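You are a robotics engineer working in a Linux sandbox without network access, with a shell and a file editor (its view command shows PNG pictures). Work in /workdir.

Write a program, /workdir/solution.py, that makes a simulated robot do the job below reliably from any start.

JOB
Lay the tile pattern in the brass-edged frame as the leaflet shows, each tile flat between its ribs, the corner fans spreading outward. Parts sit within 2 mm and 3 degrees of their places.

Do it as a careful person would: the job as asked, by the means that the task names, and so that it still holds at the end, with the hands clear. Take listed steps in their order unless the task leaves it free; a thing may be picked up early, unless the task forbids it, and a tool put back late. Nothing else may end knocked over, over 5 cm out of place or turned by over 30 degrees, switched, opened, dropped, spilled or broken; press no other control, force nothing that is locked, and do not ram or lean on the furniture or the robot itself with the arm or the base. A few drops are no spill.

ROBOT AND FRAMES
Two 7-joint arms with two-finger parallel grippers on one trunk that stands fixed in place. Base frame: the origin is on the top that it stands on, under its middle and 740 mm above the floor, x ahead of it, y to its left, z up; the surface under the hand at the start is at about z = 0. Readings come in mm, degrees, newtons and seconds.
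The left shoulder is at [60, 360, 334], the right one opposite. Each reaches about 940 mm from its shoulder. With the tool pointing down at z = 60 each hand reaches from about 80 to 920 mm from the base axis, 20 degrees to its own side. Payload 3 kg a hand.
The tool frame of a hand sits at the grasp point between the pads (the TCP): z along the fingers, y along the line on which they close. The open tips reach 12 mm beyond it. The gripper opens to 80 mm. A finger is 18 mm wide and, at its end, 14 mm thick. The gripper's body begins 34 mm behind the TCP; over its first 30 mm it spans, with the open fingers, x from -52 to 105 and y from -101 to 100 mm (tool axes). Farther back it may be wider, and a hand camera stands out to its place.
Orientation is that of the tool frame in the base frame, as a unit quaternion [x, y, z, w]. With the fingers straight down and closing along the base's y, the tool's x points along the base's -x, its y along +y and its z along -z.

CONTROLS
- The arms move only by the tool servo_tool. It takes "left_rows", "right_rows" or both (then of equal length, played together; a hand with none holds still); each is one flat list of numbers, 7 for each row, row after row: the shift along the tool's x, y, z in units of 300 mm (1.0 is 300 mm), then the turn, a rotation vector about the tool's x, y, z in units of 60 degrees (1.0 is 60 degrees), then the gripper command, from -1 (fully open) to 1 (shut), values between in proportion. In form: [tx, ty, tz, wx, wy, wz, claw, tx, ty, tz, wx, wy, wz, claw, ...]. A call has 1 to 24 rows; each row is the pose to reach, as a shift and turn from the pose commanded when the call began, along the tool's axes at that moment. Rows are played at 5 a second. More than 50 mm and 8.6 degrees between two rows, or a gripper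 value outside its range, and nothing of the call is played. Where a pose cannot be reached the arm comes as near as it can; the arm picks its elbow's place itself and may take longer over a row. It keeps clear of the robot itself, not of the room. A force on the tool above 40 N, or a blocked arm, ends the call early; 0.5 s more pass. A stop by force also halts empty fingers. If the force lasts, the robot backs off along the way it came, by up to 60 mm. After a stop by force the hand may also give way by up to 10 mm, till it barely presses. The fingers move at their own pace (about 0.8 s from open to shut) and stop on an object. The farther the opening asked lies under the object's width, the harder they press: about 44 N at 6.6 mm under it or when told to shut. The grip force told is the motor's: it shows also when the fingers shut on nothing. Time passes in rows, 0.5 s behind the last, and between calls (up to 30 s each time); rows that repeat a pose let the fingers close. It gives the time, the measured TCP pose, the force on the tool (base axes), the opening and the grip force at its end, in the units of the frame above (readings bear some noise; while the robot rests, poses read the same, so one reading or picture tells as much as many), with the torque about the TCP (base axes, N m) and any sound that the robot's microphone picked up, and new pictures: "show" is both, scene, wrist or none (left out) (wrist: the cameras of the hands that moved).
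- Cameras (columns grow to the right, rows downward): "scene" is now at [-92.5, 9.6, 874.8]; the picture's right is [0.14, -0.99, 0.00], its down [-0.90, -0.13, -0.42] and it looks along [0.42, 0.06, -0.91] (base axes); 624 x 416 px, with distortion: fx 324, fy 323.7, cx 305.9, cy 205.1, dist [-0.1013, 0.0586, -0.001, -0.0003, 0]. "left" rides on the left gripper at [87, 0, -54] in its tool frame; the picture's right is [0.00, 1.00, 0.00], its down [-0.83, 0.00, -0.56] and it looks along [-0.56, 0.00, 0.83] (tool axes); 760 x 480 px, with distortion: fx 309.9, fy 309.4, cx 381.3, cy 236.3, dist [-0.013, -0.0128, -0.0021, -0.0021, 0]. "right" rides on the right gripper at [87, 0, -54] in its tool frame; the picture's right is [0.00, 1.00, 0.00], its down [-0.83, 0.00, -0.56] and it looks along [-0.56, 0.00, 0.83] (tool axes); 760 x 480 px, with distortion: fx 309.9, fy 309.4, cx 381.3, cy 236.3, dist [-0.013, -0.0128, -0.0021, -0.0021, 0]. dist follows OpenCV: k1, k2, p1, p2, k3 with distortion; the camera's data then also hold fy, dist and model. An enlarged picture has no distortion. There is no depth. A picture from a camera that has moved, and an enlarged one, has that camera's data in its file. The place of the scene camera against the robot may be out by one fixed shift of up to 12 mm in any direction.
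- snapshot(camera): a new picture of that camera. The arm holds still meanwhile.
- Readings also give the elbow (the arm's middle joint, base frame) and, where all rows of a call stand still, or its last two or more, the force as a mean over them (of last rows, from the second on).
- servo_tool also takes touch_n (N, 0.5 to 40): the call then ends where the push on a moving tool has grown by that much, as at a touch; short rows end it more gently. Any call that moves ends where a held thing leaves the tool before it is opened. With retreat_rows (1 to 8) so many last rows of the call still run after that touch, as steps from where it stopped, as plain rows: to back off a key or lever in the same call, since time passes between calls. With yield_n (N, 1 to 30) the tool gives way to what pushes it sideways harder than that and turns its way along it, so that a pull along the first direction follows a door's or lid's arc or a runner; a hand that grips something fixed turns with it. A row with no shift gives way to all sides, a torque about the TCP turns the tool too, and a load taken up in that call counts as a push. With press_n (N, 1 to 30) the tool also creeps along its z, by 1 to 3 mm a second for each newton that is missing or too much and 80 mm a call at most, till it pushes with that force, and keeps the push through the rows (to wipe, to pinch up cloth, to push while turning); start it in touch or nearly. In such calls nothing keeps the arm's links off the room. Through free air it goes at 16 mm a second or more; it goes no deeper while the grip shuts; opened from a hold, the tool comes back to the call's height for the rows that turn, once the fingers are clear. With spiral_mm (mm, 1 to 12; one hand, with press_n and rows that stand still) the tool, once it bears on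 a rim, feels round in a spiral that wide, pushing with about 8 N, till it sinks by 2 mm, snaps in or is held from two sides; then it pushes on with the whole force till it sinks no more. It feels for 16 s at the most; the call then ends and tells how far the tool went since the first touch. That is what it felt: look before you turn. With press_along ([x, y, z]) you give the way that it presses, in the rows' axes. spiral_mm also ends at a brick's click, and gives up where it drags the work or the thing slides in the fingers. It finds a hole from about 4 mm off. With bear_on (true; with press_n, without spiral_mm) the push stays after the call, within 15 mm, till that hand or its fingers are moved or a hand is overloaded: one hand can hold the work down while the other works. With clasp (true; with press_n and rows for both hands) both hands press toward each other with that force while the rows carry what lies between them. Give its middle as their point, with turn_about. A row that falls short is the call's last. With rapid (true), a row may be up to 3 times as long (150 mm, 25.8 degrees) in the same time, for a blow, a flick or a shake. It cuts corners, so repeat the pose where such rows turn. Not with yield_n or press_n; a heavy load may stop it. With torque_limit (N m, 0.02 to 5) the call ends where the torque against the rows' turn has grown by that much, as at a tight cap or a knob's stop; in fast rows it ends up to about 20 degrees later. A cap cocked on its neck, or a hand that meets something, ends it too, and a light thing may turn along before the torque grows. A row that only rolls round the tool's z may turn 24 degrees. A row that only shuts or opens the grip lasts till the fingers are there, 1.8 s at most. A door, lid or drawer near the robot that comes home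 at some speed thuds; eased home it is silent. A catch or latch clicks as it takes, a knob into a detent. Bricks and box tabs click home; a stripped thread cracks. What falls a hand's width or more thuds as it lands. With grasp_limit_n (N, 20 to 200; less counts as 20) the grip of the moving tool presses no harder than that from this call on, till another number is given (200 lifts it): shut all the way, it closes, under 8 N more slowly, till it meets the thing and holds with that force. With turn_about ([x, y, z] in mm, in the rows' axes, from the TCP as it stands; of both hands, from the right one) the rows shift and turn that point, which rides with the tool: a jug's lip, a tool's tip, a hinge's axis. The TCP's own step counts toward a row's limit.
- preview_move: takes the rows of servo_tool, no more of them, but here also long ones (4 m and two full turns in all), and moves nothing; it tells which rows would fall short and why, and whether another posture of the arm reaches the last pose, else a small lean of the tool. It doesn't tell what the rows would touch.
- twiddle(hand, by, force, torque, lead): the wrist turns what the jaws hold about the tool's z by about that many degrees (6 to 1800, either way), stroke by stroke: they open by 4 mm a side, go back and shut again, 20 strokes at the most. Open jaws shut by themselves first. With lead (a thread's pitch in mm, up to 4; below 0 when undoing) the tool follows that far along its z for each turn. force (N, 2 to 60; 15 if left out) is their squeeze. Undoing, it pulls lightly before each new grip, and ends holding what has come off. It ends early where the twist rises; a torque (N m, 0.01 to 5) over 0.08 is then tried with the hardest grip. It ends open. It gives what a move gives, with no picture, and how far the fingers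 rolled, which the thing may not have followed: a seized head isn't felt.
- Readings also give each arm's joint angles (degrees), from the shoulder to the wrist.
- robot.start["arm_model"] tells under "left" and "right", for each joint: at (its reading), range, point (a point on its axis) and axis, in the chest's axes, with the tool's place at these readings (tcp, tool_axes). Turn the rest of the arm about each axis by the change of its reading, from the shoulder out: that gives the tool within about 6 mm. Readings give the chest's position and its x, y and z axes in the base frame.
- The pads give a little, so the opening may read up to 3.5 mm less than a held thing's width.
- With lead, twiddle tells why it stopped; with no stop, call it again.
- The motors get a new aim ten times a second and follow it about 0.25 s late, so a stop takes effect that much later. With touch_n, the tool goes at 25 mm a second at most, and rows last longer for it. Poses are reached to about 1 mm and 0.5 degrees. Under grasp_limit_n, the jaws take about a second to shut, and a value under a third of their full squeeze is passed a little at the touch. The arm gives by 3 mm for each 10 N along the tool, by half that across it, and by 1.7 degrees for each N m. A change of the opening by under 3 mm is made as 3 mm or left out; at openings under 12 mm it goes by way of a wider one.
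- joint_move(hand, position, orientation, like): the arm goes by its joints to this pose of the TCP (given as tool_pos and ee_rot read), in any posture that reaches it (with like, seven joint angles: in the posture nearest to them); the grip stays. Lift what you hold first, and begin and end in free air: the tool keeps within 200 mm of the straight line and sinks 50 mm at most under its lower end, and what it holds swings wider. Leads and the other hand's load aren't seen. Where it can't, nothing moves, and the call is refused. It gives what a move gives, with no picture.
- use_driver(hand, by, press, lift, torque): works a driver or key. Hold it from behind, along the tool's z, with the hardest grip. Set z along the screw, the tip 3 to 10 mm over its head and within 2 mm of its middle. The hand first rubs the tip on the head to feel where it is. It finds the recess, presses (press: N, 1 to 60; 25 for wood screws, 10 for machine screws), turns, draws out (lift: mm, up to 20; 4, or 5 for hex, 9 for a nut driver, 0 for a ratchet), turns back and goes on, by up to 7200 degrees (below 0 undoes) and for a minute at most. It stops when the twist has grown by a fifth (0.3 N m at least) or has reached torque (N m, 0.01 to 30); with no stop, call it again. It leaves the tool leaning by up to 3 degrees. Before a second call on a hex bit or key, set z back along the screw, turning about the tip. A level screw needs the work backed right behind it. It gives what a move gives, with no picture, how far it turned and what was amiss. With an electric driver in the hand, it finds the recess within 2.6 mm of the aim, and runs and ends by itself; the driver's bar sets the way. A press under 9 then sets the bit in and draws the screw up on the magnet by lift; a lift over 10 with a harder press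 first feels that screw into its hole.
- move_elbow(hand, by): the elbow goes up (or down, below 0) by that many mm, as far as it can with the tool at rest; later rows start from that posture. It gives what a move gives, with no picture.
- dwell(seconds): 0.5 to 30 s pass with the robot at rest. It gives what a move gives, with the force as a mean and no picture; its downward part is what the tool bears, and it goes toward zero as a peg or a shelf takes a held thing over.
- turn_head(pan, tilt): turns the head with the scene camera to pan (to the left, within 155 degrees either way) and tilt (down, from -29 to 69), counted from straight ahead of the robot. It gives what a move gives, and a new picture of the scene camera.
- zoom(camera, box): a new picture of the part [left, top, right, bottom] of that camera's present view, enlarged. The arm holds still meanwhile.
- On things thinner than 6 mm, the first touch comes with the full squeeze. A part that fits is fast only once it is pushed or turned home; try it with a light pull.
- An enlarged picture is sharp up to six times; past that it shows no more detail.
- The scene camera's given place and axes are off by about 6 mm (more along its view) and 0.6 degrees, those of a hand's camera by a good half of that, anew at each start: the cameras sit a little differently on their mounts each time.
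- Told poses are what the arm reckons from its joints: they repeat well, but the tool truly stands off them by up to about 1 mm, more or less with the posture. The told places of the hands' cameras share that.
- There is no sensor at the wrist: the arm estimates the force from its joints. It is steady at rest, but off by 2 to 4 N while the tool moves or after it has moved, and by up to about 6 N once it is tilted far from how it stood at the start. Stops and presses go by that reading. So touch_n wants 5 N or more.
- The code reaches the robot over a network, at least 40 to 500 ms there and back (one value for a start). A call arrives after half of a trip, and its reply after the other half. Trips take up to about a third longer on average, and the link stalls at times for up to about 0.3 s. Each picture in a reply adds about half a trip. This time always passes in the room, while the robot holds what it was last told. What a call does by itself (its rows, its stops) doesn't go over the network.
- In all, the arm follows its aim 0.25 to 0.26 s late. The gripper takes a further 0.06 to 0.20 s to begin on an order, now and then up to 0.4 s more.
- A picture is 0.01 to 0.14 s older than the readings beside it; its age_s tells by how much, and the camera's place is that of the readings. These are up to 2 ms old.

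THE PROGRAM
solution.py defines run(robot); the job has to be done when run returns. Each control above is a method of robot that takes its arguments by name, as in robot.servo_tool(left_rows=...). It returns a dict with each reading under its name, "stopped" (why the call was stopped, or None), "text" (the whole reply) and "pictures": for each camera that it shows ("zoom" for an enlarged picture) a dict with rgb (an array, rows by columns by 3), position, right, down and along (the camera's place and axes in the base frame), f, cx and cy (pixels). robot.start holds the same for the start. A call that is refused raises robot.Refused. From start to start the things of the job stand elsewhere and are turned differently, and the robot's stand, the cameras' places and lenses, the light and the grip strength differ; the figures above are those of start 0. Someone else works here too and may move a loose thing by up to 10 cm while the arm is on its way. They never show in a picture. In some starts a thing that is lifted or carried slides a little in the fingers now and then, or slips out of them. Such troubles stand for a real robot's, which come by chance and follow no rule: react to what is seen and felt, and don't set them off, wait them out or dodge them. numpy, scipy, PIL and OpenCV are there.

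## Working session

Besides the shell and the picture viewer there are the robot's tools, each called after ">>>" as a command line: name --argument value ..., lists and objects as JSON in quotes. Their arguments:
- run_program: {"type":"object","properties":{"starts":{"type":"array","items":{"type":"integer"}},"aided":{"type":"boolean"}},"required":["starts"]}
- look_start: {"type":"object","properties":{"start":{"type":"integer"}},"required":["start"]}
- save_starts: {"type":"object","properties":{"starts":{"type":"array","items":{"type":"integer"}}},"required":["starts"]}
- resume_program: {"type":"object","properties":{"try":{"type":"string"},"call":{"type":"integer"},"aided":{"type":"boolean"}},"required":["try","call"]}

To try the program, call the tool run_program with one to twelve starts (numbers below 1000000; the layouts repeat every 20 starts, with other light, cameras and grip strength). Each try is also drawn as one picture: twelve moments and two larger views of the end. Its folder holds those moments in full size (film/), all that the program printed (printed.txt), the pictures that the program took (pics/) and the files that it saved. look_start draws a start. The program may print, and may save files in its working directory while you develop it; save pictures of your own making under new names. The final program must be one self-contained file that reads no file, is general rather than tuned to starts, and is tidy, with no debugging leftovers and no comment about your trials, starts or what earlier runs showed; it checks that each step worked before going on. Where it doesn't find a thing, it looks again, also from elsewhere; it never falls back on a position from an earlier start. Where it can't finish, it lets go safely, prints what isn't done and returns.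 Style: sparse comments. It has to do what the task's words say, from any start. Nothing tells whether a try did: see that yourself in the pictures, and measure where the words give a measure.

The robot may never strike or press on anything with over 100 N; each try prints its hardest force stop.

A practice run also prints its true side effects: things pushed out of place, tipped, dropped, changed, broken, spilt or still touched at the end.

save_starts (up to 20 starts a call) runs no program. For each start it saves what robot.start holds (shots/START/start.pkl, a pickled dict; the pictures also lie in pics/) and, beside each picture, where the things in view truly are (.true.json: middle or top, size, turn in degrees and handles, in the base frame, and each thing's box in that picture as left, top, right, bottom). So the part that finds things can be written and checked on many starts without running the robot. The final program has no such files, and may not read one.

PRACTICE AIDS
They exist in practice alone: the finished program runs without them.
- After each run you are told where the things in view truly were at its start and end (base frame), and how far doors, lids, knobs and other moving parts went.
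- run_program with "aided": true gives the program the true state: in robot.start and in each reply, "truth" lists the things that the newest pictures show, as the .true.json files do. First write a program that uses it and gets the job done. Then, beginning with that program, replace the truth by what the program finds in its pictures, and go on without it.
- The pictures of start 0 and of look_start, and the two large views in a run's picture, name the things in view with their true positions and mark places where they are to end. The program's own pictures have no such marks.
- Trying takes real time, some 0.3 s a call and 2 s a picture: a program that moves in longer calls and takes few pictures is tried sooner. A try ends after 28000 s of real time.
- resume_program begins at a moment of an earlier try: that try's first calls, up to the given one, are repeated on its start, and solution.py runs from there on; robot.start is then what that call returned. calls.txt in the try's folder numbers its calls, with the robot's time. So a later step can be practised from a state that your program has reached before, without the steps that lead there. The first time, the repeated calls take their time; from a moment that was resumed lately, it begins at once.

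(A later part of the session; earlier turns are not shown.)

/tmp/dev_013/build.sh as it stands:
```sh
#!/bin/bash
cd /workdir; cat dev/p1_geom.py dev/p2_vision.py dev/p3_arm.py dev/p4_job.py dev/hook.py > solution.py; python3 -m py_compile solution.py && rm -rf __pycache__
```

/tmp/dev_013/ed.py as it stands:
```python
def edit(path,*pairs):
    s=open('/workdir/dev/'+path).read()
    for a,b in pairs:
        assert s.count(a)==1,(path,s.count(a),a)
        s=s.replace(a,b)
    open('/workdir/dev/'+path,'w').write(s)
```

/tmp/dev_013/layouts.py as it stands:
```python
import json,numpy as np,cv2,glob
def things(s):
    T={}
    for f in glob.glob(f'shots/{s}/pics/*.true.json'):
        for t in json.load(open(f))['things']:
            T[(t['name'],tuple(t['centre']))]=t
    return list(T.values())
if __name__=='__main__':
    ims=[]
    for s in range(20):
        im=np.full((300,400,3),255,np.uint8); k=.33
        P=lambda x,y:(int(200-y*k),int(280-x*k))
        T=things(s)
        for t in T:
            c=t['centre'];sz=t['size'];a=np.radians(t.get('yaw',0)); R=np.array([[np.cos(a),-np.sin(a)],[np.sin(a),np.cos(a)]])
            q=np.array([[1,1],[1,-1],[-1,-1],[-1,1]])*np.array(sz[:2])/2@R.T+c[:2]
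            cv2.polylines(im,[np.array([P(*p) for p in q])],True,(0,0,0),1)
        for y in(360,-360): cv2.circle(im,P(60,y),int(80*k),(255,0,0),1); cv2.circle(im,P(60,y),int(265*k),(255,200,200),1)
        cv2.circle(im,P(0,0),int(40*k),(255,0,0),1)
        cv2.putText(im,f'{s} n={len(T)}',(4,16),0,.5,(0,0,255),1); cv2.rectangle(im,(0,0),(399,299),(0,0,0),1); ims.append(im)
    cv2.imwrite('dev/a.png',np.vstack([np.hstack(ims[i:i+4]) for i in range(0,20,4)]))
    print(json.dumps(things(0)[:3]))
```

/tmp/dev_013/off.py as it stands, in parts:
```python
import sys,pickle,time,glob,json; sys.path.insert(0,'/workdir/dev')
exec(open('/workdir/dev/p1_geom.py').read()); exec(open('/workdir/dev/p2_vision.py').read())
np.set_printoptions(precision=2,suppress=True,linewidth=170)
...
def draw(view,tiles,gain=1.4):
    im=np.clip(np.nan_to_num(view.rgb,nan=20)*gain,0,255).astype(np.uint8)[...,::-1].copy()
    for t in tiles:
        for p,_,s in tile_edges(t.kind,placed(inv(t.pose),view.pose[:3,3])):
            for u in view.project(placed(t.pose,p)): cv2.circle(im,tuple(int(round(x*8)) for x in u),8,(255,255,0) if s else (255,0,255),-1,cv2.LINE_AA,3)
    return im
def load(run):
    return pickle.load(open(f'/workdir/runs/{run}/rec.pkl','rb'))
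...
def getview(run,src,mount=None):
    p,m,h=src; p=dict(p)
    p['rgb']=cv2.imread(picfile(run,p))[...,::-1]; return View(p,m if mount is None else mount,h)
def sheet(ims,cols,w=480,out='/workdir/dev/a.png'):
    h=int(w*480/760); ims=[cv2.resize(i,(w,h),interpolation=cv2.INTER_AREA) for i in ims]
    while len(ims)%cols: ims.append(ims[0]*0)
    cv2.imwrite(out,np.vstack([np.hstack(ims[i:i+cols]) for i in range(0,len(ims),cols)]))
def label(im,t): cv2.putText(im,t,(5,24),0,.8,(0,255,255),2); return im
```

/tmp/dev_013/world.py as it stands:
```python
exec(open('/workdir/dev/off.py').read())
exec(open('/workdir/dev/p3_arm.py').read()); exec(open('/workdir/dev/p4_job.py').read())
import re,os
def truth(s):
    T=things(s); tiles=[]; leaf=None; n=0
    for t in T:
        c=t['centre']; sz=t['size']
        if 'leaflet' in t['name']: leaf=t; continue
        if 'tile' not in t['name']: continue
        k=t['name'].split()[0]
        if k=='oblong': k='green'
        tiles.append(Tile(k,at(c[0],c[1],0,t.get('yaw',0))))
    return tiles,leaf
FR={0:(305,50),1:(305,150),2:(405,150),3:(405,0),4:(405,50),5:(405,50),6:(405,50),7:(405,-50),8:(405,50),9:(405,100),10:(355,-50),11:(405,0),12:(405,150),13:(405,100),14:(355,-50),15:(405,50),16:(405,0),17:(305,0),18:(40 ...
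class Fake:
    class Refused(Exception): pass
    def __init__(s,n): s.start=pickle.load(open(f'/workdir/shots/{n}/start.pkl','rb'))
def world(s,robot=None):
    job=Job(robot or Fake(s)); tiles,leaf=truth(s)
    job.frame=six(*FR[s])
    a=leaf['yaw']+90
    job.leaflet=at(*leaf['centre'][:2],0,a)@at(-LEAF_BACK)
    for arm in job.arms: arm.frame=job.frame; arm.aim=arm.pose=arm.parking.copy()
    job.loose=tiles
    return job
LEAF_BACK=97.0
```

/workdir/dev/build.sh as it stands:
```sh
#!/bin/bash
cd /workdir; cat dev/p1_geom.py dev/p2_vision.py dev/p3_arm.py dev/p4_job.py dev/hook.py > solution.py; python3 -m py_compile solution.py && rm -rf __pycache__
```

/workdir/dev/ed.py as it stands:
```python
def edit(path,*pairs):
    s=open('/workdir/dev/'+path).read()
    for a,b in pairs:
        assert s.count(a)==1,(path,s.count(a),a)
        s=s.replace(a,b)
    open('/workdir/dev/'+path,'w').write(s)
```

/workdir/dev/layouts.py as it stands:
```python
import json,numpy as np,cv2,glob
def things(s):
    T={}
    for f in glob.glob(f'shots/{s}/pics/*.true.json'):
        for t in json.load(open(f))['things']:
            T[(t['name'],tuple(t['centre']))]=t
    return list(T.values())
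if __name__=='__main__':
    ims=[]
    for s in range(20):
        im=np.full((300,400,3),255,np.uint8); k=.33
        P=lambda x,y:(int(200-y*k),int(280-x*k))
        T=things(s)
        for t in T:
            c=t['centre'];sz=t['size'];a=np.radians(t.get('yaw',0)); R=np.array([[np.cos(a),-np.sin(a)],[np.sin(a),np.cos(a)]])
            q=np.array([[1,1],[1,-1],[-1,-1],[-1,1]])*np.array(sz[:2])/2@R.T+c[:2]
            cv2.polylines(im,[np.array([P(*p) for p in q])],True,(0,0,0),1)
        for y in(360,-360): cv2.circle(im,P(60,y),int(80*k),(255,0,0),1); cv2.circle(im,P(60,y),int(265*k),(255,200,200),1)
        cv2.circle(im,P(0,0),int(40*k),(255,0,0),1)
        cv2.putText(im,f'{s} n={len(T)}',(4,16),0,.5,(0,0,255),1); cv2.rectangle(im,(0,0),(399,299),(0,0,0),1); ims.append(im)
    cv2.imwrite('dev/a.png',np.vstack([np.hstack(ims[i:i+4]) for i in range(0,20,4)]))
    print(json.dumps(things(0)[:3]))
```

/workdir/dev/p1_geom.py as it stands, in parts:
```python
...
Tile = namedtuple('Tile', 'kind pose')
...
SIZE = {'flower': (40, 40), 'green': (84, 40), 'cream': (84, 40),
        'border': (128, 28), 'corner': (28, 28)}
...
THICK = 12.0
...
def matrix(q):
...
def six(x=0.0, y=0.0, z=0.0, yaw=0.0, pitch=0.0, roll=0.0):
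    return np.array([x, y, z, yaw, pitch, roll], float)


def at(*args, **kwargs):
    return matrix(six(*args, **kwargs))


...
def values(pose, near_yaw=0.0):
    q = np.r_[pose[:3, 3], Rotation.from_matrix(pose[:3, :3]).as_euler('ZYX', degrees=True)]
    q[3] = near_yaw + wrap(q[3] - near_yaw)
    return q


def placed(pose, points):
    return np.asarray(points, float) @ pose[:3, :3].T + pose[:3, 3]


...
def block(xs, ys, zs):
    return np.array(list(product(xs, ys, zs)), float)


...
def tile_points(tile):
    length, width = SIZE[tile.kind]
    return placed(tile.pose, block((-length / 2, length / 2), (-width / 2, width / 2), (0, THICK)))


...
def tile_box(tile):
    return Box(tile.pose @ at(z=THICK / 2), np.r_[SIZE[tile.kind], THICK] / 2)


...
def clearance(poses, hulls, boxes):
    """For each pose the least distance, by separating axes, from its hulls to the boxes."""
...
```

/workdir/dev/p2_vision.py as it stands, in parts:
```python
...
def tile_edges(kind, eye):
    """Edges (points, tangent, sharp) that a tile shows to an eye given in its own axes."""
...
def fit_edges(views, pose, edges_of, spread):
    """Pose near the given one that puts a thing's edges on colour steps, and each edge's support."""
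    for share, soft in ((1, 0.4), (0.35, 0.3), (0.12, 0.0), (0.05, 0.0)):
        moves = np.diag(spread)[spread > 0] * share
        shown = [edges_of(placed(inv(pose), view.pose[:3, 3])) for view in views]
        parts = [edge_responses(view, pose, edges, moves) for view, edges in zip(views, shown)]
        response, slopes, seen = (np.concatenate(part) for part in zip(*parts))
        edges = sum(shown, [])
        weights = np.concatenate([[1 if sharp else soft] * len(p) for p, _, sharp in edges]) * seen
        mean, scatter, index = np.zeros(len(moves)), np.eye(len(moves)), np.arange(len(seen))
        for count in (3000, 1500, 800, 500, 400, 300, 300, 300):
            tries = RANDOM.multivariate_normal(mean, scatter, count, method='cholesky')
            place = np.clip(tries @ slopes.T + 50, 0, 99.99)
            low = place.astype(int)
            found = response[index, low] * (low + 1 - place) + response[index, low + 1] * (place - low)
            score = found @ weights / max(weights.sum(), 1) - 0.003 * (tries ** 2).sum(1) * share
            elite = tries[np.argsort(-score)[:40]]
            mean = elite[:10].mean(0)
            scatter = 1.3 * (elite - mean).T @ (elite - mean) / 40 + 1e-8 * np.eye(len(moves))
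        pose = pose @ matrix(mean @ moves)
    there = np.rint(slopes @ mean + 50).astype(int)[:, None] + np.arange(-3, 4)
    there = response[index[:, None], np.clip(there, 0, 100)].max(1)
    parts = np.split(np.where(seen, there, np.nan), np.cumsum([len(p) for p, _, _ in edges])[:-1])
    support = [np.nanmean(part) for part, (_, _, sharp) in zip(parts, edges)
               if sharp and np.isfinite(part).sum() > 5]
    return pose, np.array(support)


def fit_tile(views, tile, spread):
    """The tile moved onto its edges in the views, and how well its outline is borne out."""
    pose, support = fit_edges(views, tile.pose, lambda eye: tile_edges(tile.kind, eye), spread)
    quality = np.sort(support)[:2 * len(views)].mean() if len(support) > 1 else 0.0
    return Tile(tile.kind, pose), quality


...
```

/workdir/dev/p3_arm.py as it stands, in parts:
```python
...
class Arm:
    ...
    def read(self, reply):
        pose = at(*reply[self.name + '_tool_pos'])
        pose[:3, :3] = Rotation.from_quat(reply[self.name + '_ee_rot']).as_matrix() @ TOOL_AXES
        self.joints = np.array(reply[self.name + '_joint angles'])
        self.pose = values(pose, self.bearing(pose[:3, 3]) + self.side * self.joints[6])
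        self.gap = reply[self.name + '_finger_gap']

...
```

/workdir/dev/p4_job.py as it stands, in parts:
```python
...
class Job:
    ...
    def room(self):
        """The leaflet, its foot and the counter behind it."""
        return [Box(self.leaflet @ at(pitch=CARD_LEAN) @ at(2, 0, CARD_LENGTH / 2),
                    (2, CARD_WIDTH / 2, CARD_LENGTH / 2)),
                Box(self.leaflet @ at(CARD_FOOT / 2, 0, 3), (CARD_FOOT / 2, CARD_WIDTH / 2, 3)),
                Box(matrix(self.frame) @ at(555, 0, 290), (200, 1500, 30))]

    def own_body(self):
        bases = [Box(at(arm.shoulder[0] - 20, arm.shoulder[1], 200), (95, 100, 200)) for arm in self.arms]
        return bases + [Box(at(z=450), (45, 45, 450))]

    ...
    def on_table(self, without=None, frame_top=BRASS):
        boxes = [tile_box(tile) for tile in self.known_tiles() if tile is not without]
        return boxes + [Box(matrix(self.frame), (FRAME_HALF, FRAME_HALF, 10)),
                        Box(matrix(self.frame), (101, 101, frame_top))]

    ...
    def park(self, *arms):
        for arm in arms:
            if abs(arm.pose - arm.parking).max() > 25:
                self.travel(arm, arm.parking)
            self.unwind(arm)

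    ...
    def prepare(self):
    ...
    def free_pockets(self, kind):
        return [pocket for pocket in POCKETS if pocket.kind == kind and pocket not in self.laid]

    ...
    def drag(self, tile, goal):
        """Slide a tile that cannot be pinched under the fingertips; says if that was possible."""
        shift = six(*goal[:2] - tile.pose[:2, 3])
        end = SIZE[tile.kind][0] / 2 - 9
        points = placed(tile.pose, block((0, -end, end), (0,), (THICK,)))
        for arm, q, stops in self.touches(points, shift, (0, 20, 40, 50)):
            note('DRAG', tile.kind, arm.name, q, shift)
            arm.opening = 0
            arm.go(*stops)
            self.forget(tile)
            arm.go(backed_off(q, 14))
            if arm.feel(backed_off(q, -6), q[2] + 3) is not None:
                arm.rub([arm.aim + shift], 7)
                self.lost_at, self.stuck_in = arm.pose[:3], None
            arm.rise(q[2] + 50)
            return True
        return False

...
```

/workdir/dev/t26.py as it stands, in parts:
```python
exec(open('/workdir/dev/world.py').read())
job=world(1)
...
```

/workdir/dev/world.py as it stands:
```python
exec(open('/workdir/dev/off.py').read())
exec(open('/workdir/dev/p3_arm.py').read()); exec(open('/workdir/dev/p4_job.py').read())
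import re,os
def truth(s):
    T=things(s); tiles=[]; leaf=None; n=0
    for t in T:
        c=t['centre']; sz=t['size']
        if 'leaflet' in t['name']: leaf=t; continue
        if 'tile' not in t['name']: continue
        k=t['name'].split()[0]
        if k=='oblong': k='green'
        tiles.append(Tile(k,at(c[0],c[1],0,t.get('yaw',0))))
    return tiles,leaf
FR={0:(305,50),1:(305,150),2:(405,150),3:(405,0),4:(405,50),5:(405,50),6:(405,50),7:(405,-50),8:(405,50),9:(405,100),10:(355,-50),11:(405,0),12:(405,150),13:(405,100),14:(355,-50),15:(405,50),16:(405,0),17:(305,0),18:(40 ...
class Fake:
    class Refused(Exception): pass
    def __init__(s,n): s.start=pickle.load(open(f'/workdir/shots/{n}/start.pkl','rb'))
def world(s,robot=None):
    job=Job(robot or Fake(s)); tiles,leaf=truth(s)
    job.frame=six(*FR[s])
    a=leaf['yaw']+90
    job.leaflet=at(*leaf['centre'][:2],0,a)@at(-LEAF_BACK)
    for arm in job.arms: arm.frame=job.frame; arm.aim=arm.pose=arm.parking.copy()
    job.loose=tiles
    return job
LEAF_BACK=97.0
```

```bash
cd /workdir/dev; cat > t30.py <<'E'
exec(open('/workdir/dev/off.py').read())
run=sys.argv[1]; ns=[int(x) for x in sys.argv[2:]]
ims=[]
for n in ns:
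    r=[r for r in load(run) if r[0]=='fit' and r[1]==n][-1]
    v=getview(run,r[3][0]); t=Tile(*r[6])
    pose,sup=fit_edges([v],t.pose,lambda eye: tile_edges(t.kind,eye),r[5]); print(n,r[2],sup)
    ims.append(label(draw(v,[t]),str(n)))
sheet(ims,2,600)
E
python3 t30.py 021_start50 488 493 497 526
```

```text
488 recognise [0.58 0.52 0.57 0.69]
493 measure [0.67]
497 measure [0.8]
526 measure [0.63 0.53 0.61]
```

View /workdir/dev/a.png

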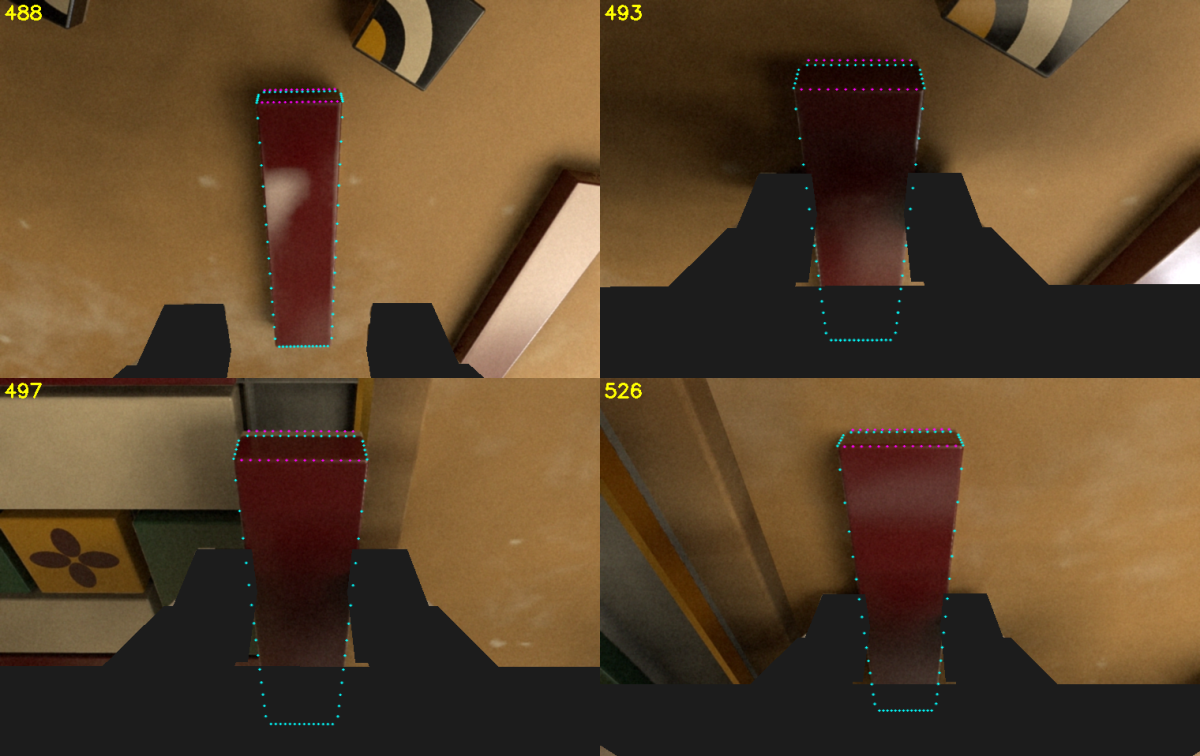

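```bash
cd /workdir/dev; cat t29.py | head -30; python3 - <<'E'
from ed import edit
edit('p2_vision.py',("if sharp and np.isfinite(part).sum() > 5]","if sharp and len(part) > 5 and np.isfinite(part).sum() > 2]"))
E
python3 t30.py 021_start50 488 493 497 526
cat > t31.py <<'E'
exec(open('/workdir/dev/off.py').read())
import collections
out=collections.defaultdict(list)
for run in sys.argv[1:]:
    recs=[r for r in load(run) if r[0]=='fit']
    for k,r in enumerate(recs):
        if r[2] in('recognise','measure','find_fallen') and (k+1==len(recs) or recs[k+1][1]!=r[1]):
            vs=[getview(run,s) for s in r[3]]
            t,q=fit_tile(vs,Tile(*r[4]),r[5]); out[r[2]].append((r[7],q))
            if abs(q-r[7])>0.1: print(run,r[1],r[2],t.kind,round(r[7],2),round(q,2))
for k,v in out.items(): v=np.array(v); print(k,len(v),np.percentile(v,[0,2,10,50],axis=0).T)
E
python3 t31.py 021_start50 021_start41 020_start37 021_start40 020_start39
```

```text
exec(open('/workdir/dev/t28.py').read().split("if __name__")[0])
from scipy.ndimage import gaussian_filter
SWEEP_STEP=1.5
LAST=[0]
def note(*a): LAST[0]=a
from multiprocessing import Pool
import warnings; warnings.simplefilter('ignore'); cv2.setNumThreads(1)
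FR={6:(405,50),8:(405,50),9:(405,100),11:(405,0),15:(405,50)}
def one(i):
    global RANDOM; RANDOM=np.random.default_rng(i+int(time.time()))
    o=S[i]; fr=o.get('frame',FR.get(int(o['run'].split('start')[1])%20)); t=o['truth'][0] if o['truth'] else None
    if i==23: t=dict(centre=[378,7,21],yaw=0,tilt=4)
    boxes=[Box(at(*fr,6),np.array((101,101,6))),Box(at(*fr,5),np.array((118,118,5)))]
    seen=[]
    for a in o['all']:
        c=np.array(a['centre'])
        if (t is None or norm(c-t['centre'])>4) and a['tilt']<3:
            boxes.append(Box(at(*c,a['yaw']),np.array(a['size'])/2))
    t0=time.time(); res=find_fallen(views_of(o),o['kind'],o['near'],boxes); dt=time.time()-t0
    _,_,v,sc,q,m=LAST[0]; tile=Tile(o['kind'],matrix(v))
    def err(x):
        c=placed(x.pose,(0,0,6)); sym=SYMMETRY[o['kind']]
        return np.r_[c-t['centre'],(values(x.pose)[3]-t['yaw']+sym/2)%sym-sym/2,np.degrees(np.arccos(min(1,x.pose[2,2])))-t['tilt']].round(0)
    far=abs(np.array(t['centre'][:2])-o['near'][:2]).max()
    return f"{i} {o['kind']} {'FAR' if far>110 else ''} tilt {t['tilt']} {'' if res else 'NONE'} {err(tile)} s {sc:.2f} q {q:.2f} m {m:.2f} {dt:.0f}s"
ids=[int(a) for a in sys.argv[1:]] or range(len(S))
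for l in Pool(2).imap(one,ids): print(re.sub(r'[ .]+(?=[ \]])','',l) if 0 else ' '.join(l.replace('. ',' ').replace('.]',']').split()))
488 recognise [0.58 0.52 0.57 0.69]
493 measure [0.6  0.67 0.67]
497 measure [0.59 0.71 0.8 ]
526 measure [0.63 0.53 0.61]
021_start50 493 measure border 0.0 0.64
021_start50 497 measure border 0.0 0.65
021_start50 498 measure border 0.0 0.66
021_start41 233 measure cream 0.0 0.67
020_start37 435 measure border 0.0 0.59
020_start39 105 measure flower 0.64 0.52
recognise 88 [[0.06 0.26 0.49 0.57]
 [0.06 0.26 0.49 0.57]]
measure 149 [[0.   0.   0.48 0.61]
 [0.38 0.43 0.51 0.61]]
find_fallen 10 [[0.49 0.49 0.49 0.51]
 [0.49 0.49 0.49 0.51]]
```

```bash
cd /workdir/dev; python3 - <<'E'
from ed import edit
edit('p4_job.py',
('''        end = SIZE[tile.kind][0] / 2 - 9
        points = placed(tile.pose, block((0, -end, end), (0,), (THICK,)))
        for arm, q, stops in self.touches(points, shift, (0, 20, 40, 50)):
''','''        end, side = np.array(SIZE[tile.kind]) / 2 - 7
        points = placed(tile.pose, [(0, 0, THICK), *block((-end, end), (0, -side, side), (THICK,))])
        for arm, q, stops in self.touches(points, shift, (0, 20, 40, 48, 55)):
'''))
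E
cat > exp3.py <<'E'

import time
def note(*a): pass
class Found(Exception): pass
class Count:
    def __init__(s, r): s._r = r; s.start = r.start; s.Refused = r.Refused; s.n = 0
    def __getattr__(s, name):
        s.n += name == 'preview_move'
        return getattr(s._r, name)
def run(robot):
    robot = Count(robot)
    job = Job(robot); job.prepare(); job.park(*job.arms)
    g = np.random.default_rng(int(abs(robot.start['left_tool_pos'][0]) * 10))
    def pick(grasp, stops): raise Found(f'pick {grasp.arm.name} {grasp.pose[3:5].round()}')
    job.pick = pick
    touches = job.touches
    def t2(points, shift, pitches):
        for arm, q, stops in touches(points, shift, pitches):
            raise Found(f'drag {arm.name} {q.round()[[0,1,3,4]]} by {shift[:2].round()}')
        return []
    job.touches = t2
    k = 0
    while k < 14:
        side = g.choice([-1, 1]); kind = g.choice(['green', 'green', 'border'])
        tile = Tile(str(kind), at(g.uniform(100, 190), side * g.uniform(220, 480), 0, g.uniform(0, 180)))
        L, W = SIZE[tile.kind]
        P = placed(tile.pose, block(np.linspace(-L / 2, L / 2, 15), np.linspace(-W / 2, W / 2, 5), (0,)))
        d = norm(P[:, :2] - (60, 360 * side), axis=1).min()
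        if d < 82 or d > 110 or clearance(np.eye(4), [tile_points(tile)], job.on_table())[0] < 10: continue
        k += 1; job.loose = [tile]; job.failed = []; n0 = robot.n; t0 = time.process_time(); res = 'NONE'
        try:
            for means in (job.carry_straight, job.carry_aside, job.slide_aside): means([tile], job.free_pockets(tile.kind))
        except Found as e: res = str(e)
        print(kind[0], values(tile.pose)[[0, 1, 3]].round(), 'd', round(d), res, robot.n - n0, round(time.process_time() - t0))
E
cd ..; cat dev/p1_geom.py dev/p2_vision.py dev/p3_arm.py dev/p4_job.py dev/exp3.py > solution.py
```

```text
(no output)
```

>>> run_program --starts '[17,1]' --aided true

```text
start 17: the program ran to its end; ended at 210 s after 198 calls; force stops 0; side effects: none; picture: runs/022_start17/film.png
truly, at the start (base frame, mm): flower tile middle [398.0, 238.0, 6.0], turned 89.0 degrees; oblong tile middle [129.0, 217.0, 6.0], turned -85.0 degrees; border tile middle [250.0, 315.0, 6.0], turned -11.0 degrees; corner tile middle [337.0, -188.0, 6.0], turned 85.0 degrees; oblong tile middle [119.0, -154.0, 6.0], turned -120.0 degrees; border tile middle [247.0, 404.0, 6.0], turned 26.0 degrees; corner tile middle [458.0, -272.0, 6.0], turned -75.0 degrees; oblong tile middle [247.0, -213.0, 6.0], turned -57.0 degrees; border tile middle [255.0, -312.0, 6.0], turned 3.0 degrees; corner tile middle [339.0, 179.0, 6.0], turned 149.0 degrees; oblong tile middle [242.0, 200.0, 6.0], turned -89.0 degrees; border tile middle [401.0, -406.0, 6.0], turned -10.0 degrees; corner tile middle [566.0, -244.0, 6.0], turned 94.0 degrees; leaflet middle [554.0, 0.0, 133.0], turned -90.0 degrees
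truly, at the end (base frame, mm): flower tile middle [398.0, 238.0, 6.0], turned 89.0 degrees; oblong tile middle [129.0, 217.0, 6.0], turned -85.0 degrees; border tile middle [250.0, 315.0, 6.0], turned -11.0 degrees; corner tile middle [337.0, -188.0, 6.0], turned 85.0 degrees; oblong tile middle [119.0, -154.0, 6.0], turned -120.0 degrees; border tile middle [247.0, 404.0, 6.0], turned 26.0 degrees; corner tile middle [458.0, -272.0, 6.0], turned -75.0 degrees; oblong tile middle [247.0, -213.0, 6.0], turned -57.0 degrees; border tile middle [255.0, -312.0, 6.0], turned 3.0 degrees; corner tile middle [339.0, 179.0, 6.0], turned 149.0 degrees; oblong tile middle [242.0, 200.0, 6.0], turned -89.0 degrees; border tile middle [401.0, -406.0, 6.0], turned -10.0 degrees; corner tile middle [566.0, -244.0, 6.0], turned 94.0 degrees
g [184. 305. 140.] d 91 pick right [140. -20.] 8 4
g [ 183. -301.    5.] d 90 pick left [-175.  -20.] 14 3
b [154. 450. 154.] d 108 drag left [206. 425.   0.  55.] by [90.  0.] 2 8
g [187. 336.  92.] d 106 drag left [199. 371.   0.  55.] by [90.  0.] 2 9
g [ 170. -420.   23.] d 87 drag right [ 208. -419.    0.   55.] by [ 83. -34.] 34 11
b [ 125. -272.  121.] d 87 drag right [ 102. -219.   60.   55.] by [34. 83.] 2 9
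g [129. 259.  47.] d 99 drag left [115. 224. -60.  55.] by [ -0. -90.] 2 9
g [ 180. -397.   78.] d 105 drag right [ 200. -366.    0.   55.] by [90.  0.] 2 8
b [178. 243. 125.] d 100 pick right [125. -20.] 10 3
g [172. 420.  80.] d 88 drag left [191. 452.   0.  55.] by [64. 64.] 2 9
g [184. 294. 163.] d 96 pick right [163. -20.] 6 3
g [188. 392.  46.] d 86 drag left [222. 408.   0.  48.] by [ 83. -34.] 9 9
b [ 181. -436.   19.] d 101 pick right [19. 40.] 2 3
g [ 132. -243.  112.] d 98 drag right [ 131. -206.   90.   48.] by [34. 83.] 20 12

start 1: the program ran to its end; ended at 259 s after 149 calls; force stops 0; side effects: none; picture: runs/022_start1/film.png
truly, at the start (base frame, mm): flower tile middle [413.0, 344.0, 6.0], turned -122.0 degrees; oblong tile middle [180.0, 363.0, 6.0], turned -59.0 degrees; border tile middle [318.0, 486.0, 6.0], turned 12.0 degrees; corner tile middle [342.0, -53.0, 6.0], turned -156.0 degrees; oblong tile middle [131.0, 31.0, 6.0], turned 118.0 degrees; border tile middle [389.0, 579.0, 6.0], turned 28.0 degrees; corner tile middle [451.0, -118.0, 6.0], turned -4.0 degrees; oblong tile middle [238.0, -45.0, 6.0], turned -115.0 degrees; border tile middle [235.0, -182.0, 6.0], turned -6.0 degrees; corner tile middle [485.0, 460.0, 6.0], turned -120.0 degrees; oblong tile middle [307.0, 400.0, 6.0], turned 161.0 degrees; border tile middle [322.0, -261.0, 6.0], turned -9.0 degrees; corner tile middle [315.0, -107.0, 6.0], turned 72.0 degrees; leaflet middle [554.0, 150.0, 133.0], turned -90.0 degrees
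truly, at the end (base frame, mm): flower tile middle [413.0, 344.0, 6.0], turned -122.0 degrees; oblong tile middle [180.0, 363.0, 6.0], turned -59.0 degrees; border tile middle [318.0, 486.0, 6.0], turned 12.0 degrees; corner tile middle [342.0, -53.0, 6.0], turned -156.0 degrees; oblong tile middle [131.0, 31.0, 6.0], turned 118.0 degrees; border tile middle [389.0, 579.0, 6.0], turned 28.0 degrees; corner tile middle [451.0, -118.0, 6.0], turned -4.0 degrees; oblong tile middle [238.0, -45.0, 6.0], turned -115.0 degrees; border tile middle [235.0, -182.0, 6.0], turned -6.0 degrees; corner tile middle [485.0, 460.0, 6.0], turned -120.0 degrees; oblong tile middle [307.0, 400.0, 6.0], turned 161.0 degrees; border tile middle [322.0, -261.0, 6.0], turned -9.0 degrees; corner tile middle [315.0, -107.0, 6.0], turned 72.0 degrees
g [ 149. -453.   49.] d 108 drag right [ 182. -435.    0.   55.] by [90.  0.] 2 6
g [164. 406. 132.] d 87 drag left [197. 389.  30.  55.] by [ 83. -34.] 2 9
b [ 184. -425.  115.] d 85 pick right [-65.  40.] 2 2
g [141. 459. 162.] d 99 drag left [178. 461.  90.  48.] by [64. 64.] 2 10
b [ 168. -469.  114.] d 89 pick right [-66.  40.] 2 2
g [172. 426.  72.] d 87 drag left [195. 456.   0.  55.] by [64. 64.] 5 10
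g [ 182. -448.  132.] d 106 pick right [-48.  40.] 2 2
b [ 132. -262.  132.] d 105 drag right [  99. -215.   30.   55.] by [ 0. 90.] 5 8
g [180. 371.  65.] d 86 drag left [206. 397.  30.  55.] by [83. 34.] 2 9
g [ 163. -427.   39.] d 97 drag right [ 198. -415.    0.   55.] by [83. 34.] 11 7
g [181. 394. 134.] d 92 drag left [214. 378.  30.  55.] by [ 83. -34.] 15 9
b [ 136. -229.   81.] d 88 pick left [-99. -20.] 8 3
g [ 140. -445.   31.] d 94 drag right [ 177. -437.    0.   55.] by [ 83. -34.] 2 6
b [181. 345.  45.] d 83 drag left [216. 390.  30.  55.] by [90.  0.] 13 9
```

```bash
cd /workdir/dev; cat layouts.py | head -30; cat > t32.py <<'E'
exec(open('/workdir/dev/world.py').read())
from multiprocessing import Pool
import collections
class Found(Exception): pass
def truth(s):
    T=[]; 
    for c in ('scene','left','right'):
        t=json.load(open(f'/workdir/shots/{s}/pics/000_{c}.true.json')); t=t if isinstance(t,list) else t.get('things',t)
        for x in t:
            if all(norm(np.array(x['centre'])-y['centre'])>3 for y in T): T.append(x)
    leaf=next((t for t in T if 'leaflet' in t['name']),dict(centre=[FR[s][0]+249,FR[s][1]],yaw=-90))
    return [Tile(t['name'].split()[0].replace('oblong','green'),at(*t['centre'][:2],0,t['yaw'])) for t in T if 'tile' in t['name']],leaf
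def one(seed):
    g=np.random.default_rng(seed); s=seed%20; job=world(s)
    Arm.reaches=lambda self,stops: True
    job.make_way_for=lambda arm: None
    def pick(grasp,stops): raise Found(f'pick {grasp.pose[4]:.0f}')
    job.pick=pick; touches=job.touches
    def t2(points,shift,pitches):
        for arm,q,stops in touches(points,shift,pitches): raise Found(f'drag {q[4]:.0f} {shift[:2].round()}')
        return []
    job.touches=t2
    order=['flower','green','border','corner']
    for _ in range(5000):
        t=job.loose[g.integers(len(job.loose))]; a=g.uniform(0,6.3); r=g.uniform(30,100)
        q=values(t.pose)+six(r*np.cos(a),r*np.sin(a),0,g.uniform(-30,30)); m=Tile(t.kind,matrix(q))
        rest=[o for o in job.loose if o is not t and order.index(o.kind)>=order.index(t.kind)]
        boxes=[tile_box(o) for o in rest]+job.on_table()[-2:]+job.room()+job.own_body()
        c=clearance(np.eye(4),[tile_points(m)],boxes)[0]
        cr=clearance(np.eye(4),[tile_points(m)],job.room()[:2])[0]
        if c>2 and (cr<30 if seed%3==0 else c<10): break
    job.loose=rest+[m]; res='NONE'; t0=time.time()
    try:
        for means in (job.carry_straight,job.carry_aside,job.slide_aside): means([m],job.free_pockets(m.kind))
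    except Found as e: res=means.__name__+' '+str(e)
    return seed,m.kind,q[[0,1,3]].round(),round(c),round(cr),res,round(time.time()-t0)
R=list(Pool(2).imap(one,range(int(sys.argv[1]),int(sys.argv[2]))))
print(collections.Counter(r[5].split(' ')[0] for r in R))
for r in R:
    if 'NONE' in r[5] or 'drag' in r[5]: print(*r)
E
OMP_NUM_THREADS=1 OPENBLAS_NUM_THREADS=1 timeout 570 python3 t32.py 0 150
```

```text
import json,numpy as np,cv2,glob
def things(s):
    T={}
    for f in glob.glob(f'shots/{s}/pics/*.true.json'):
        for t in json.load(open(f))['things']:
            T[(t['name'],tuple(t['centre']))]=t
    return list(T.values())
if __name__=='__main__':
    ims=[]
    for s in range(20):
        im=np.full((300,400,3),255,np.uint8); k=.33
        P=lambda x,y:(int(200-y*k),int(280-x*k))
        T=things(s)
        for t in T:
            c=t['centre'];sz=t['size'];a=np.radians(t.get('yaw',0)); R=np.array([[np.cos(a),-np.sin(a)],[np.sin(a),np.cos(a)]])
            q=np.array([[1,1],[1,-1],[-1,-1],[-1,1]])*np.array(sz[:2])/2@R.T+c[:2]
            cv2.polylines(im,[np.array([P(*p) for p in q])],True,(0,0,0),1)
        for y in(360,-360): cv2.circle(im,P(60,y),int(80*k),(255,0,0),1); cv2.circle(im,P(60,y),int(265*k),(255,200,200),1)
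        cv2.circle(im,P(0,0),int(40*k),(255,0,0),1)
        cv2.putText(im,f'{s} n={len(T)}',(4,16),0,.5,(0,0,255),1); cv2.rectangle(im,(0,0),(399,299),(0,0,0),1); ims.append(im)
    cv2.imwrite('dev/a.png',np.vstack([np.hstack(ims[i:i+4]) for i in range(0,20,4)]))
    print(json.dumps(things(0)[:3]))
Counter({'carry_straight': 97, 'carry_aside': 28, 'slide_aside': 22, 'NONE': 3})
2 corner [588. -86.  39.] 6 6 slide_aside drag 48 [-90.   0.] 7
3 corner [704. 247. -94.] 22 22 slide_aside drag 40 [-34.  83.] 7
15 corner [ 584. -188.   -1.] 13 13 slide_aside drag 55 [-83. -34.] 8
16 flower [525. 229.  83.] 10 10 slide_aside drag 0 [-90.   0.] 10
23 green [ 475. -281. -105.] 6 52 slide_aside drag 0 [-55. -23.] 8
27 corner [ 650.  181. -118.] 3 3 NONE 8
36 corner [592. 242. -64.] 13 13 slide_aside drag 55 [-34.  83.] 7
38 corner [ 651. -186.   42.] 6 6 NONE 8
41 green [ 273.  -86. -119.] 5 146 slide_aside drag 0 [-55.  23.] 9
48 corner [ 601. -184.   45.] 4 4 slide_aside drag 55 [-64. -64.] 6
55 corner [ 532. -141. -118.] 6 6 slide_aside drag 0 [-64. -64.] 9
60 corner [ 432. -176.  -90.] 4 4 slide_aside drag 40 [-83.  34.] 6
63 corner [ 568. -235.   42.] 6 6 slide_aside drag 48 [-90.   0.] 8
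65 border [340. 412. -10.] 4 155 slide_aside drag 20 [ 64. -64.] 9
81 corner [533. -80.   5.] 5 5 NONE 9
92 flower [518. 300. -86.] 5 5 slide_aside drag 0 [-55.  23.] 6
93 flower [525. 245. -98.] 5 10 slide_aside drag 0 [-55.  23.] 8
99 green [ 446.  238. -119.] 10 10 slide_aside drag 0 [-64. -64.] 7
107 corner [ 666. -286.   44.] 6 6 slide_aside drag 55 [  0. -90.] 6
112 green [366. 429.  -0.] 3 137 slide_aside drag 0 [90.  0.] 8
113 corner [490. -35. -86.] 2 52 slide_aside drag 0 [-64. -64.] 8
123 corner [ 621.  240. -110.] 12 12 slide_aside drag 55 [ 0. 90.] 8
135 corner [ 607. -197.   18.] 19 19 slide_aside drag 55 [-83. -34.] 8
137 corner [ 490. -230.   81.] 4 4 slide_aside drag 55 [-90.   0.] 6
138 corner [556. 284. 151.] 5 5 slide_aside drag 0 [-83.  34.] 8
```

```bash
cd /workdir; dev/build.sh
```

```text
(no output)
```

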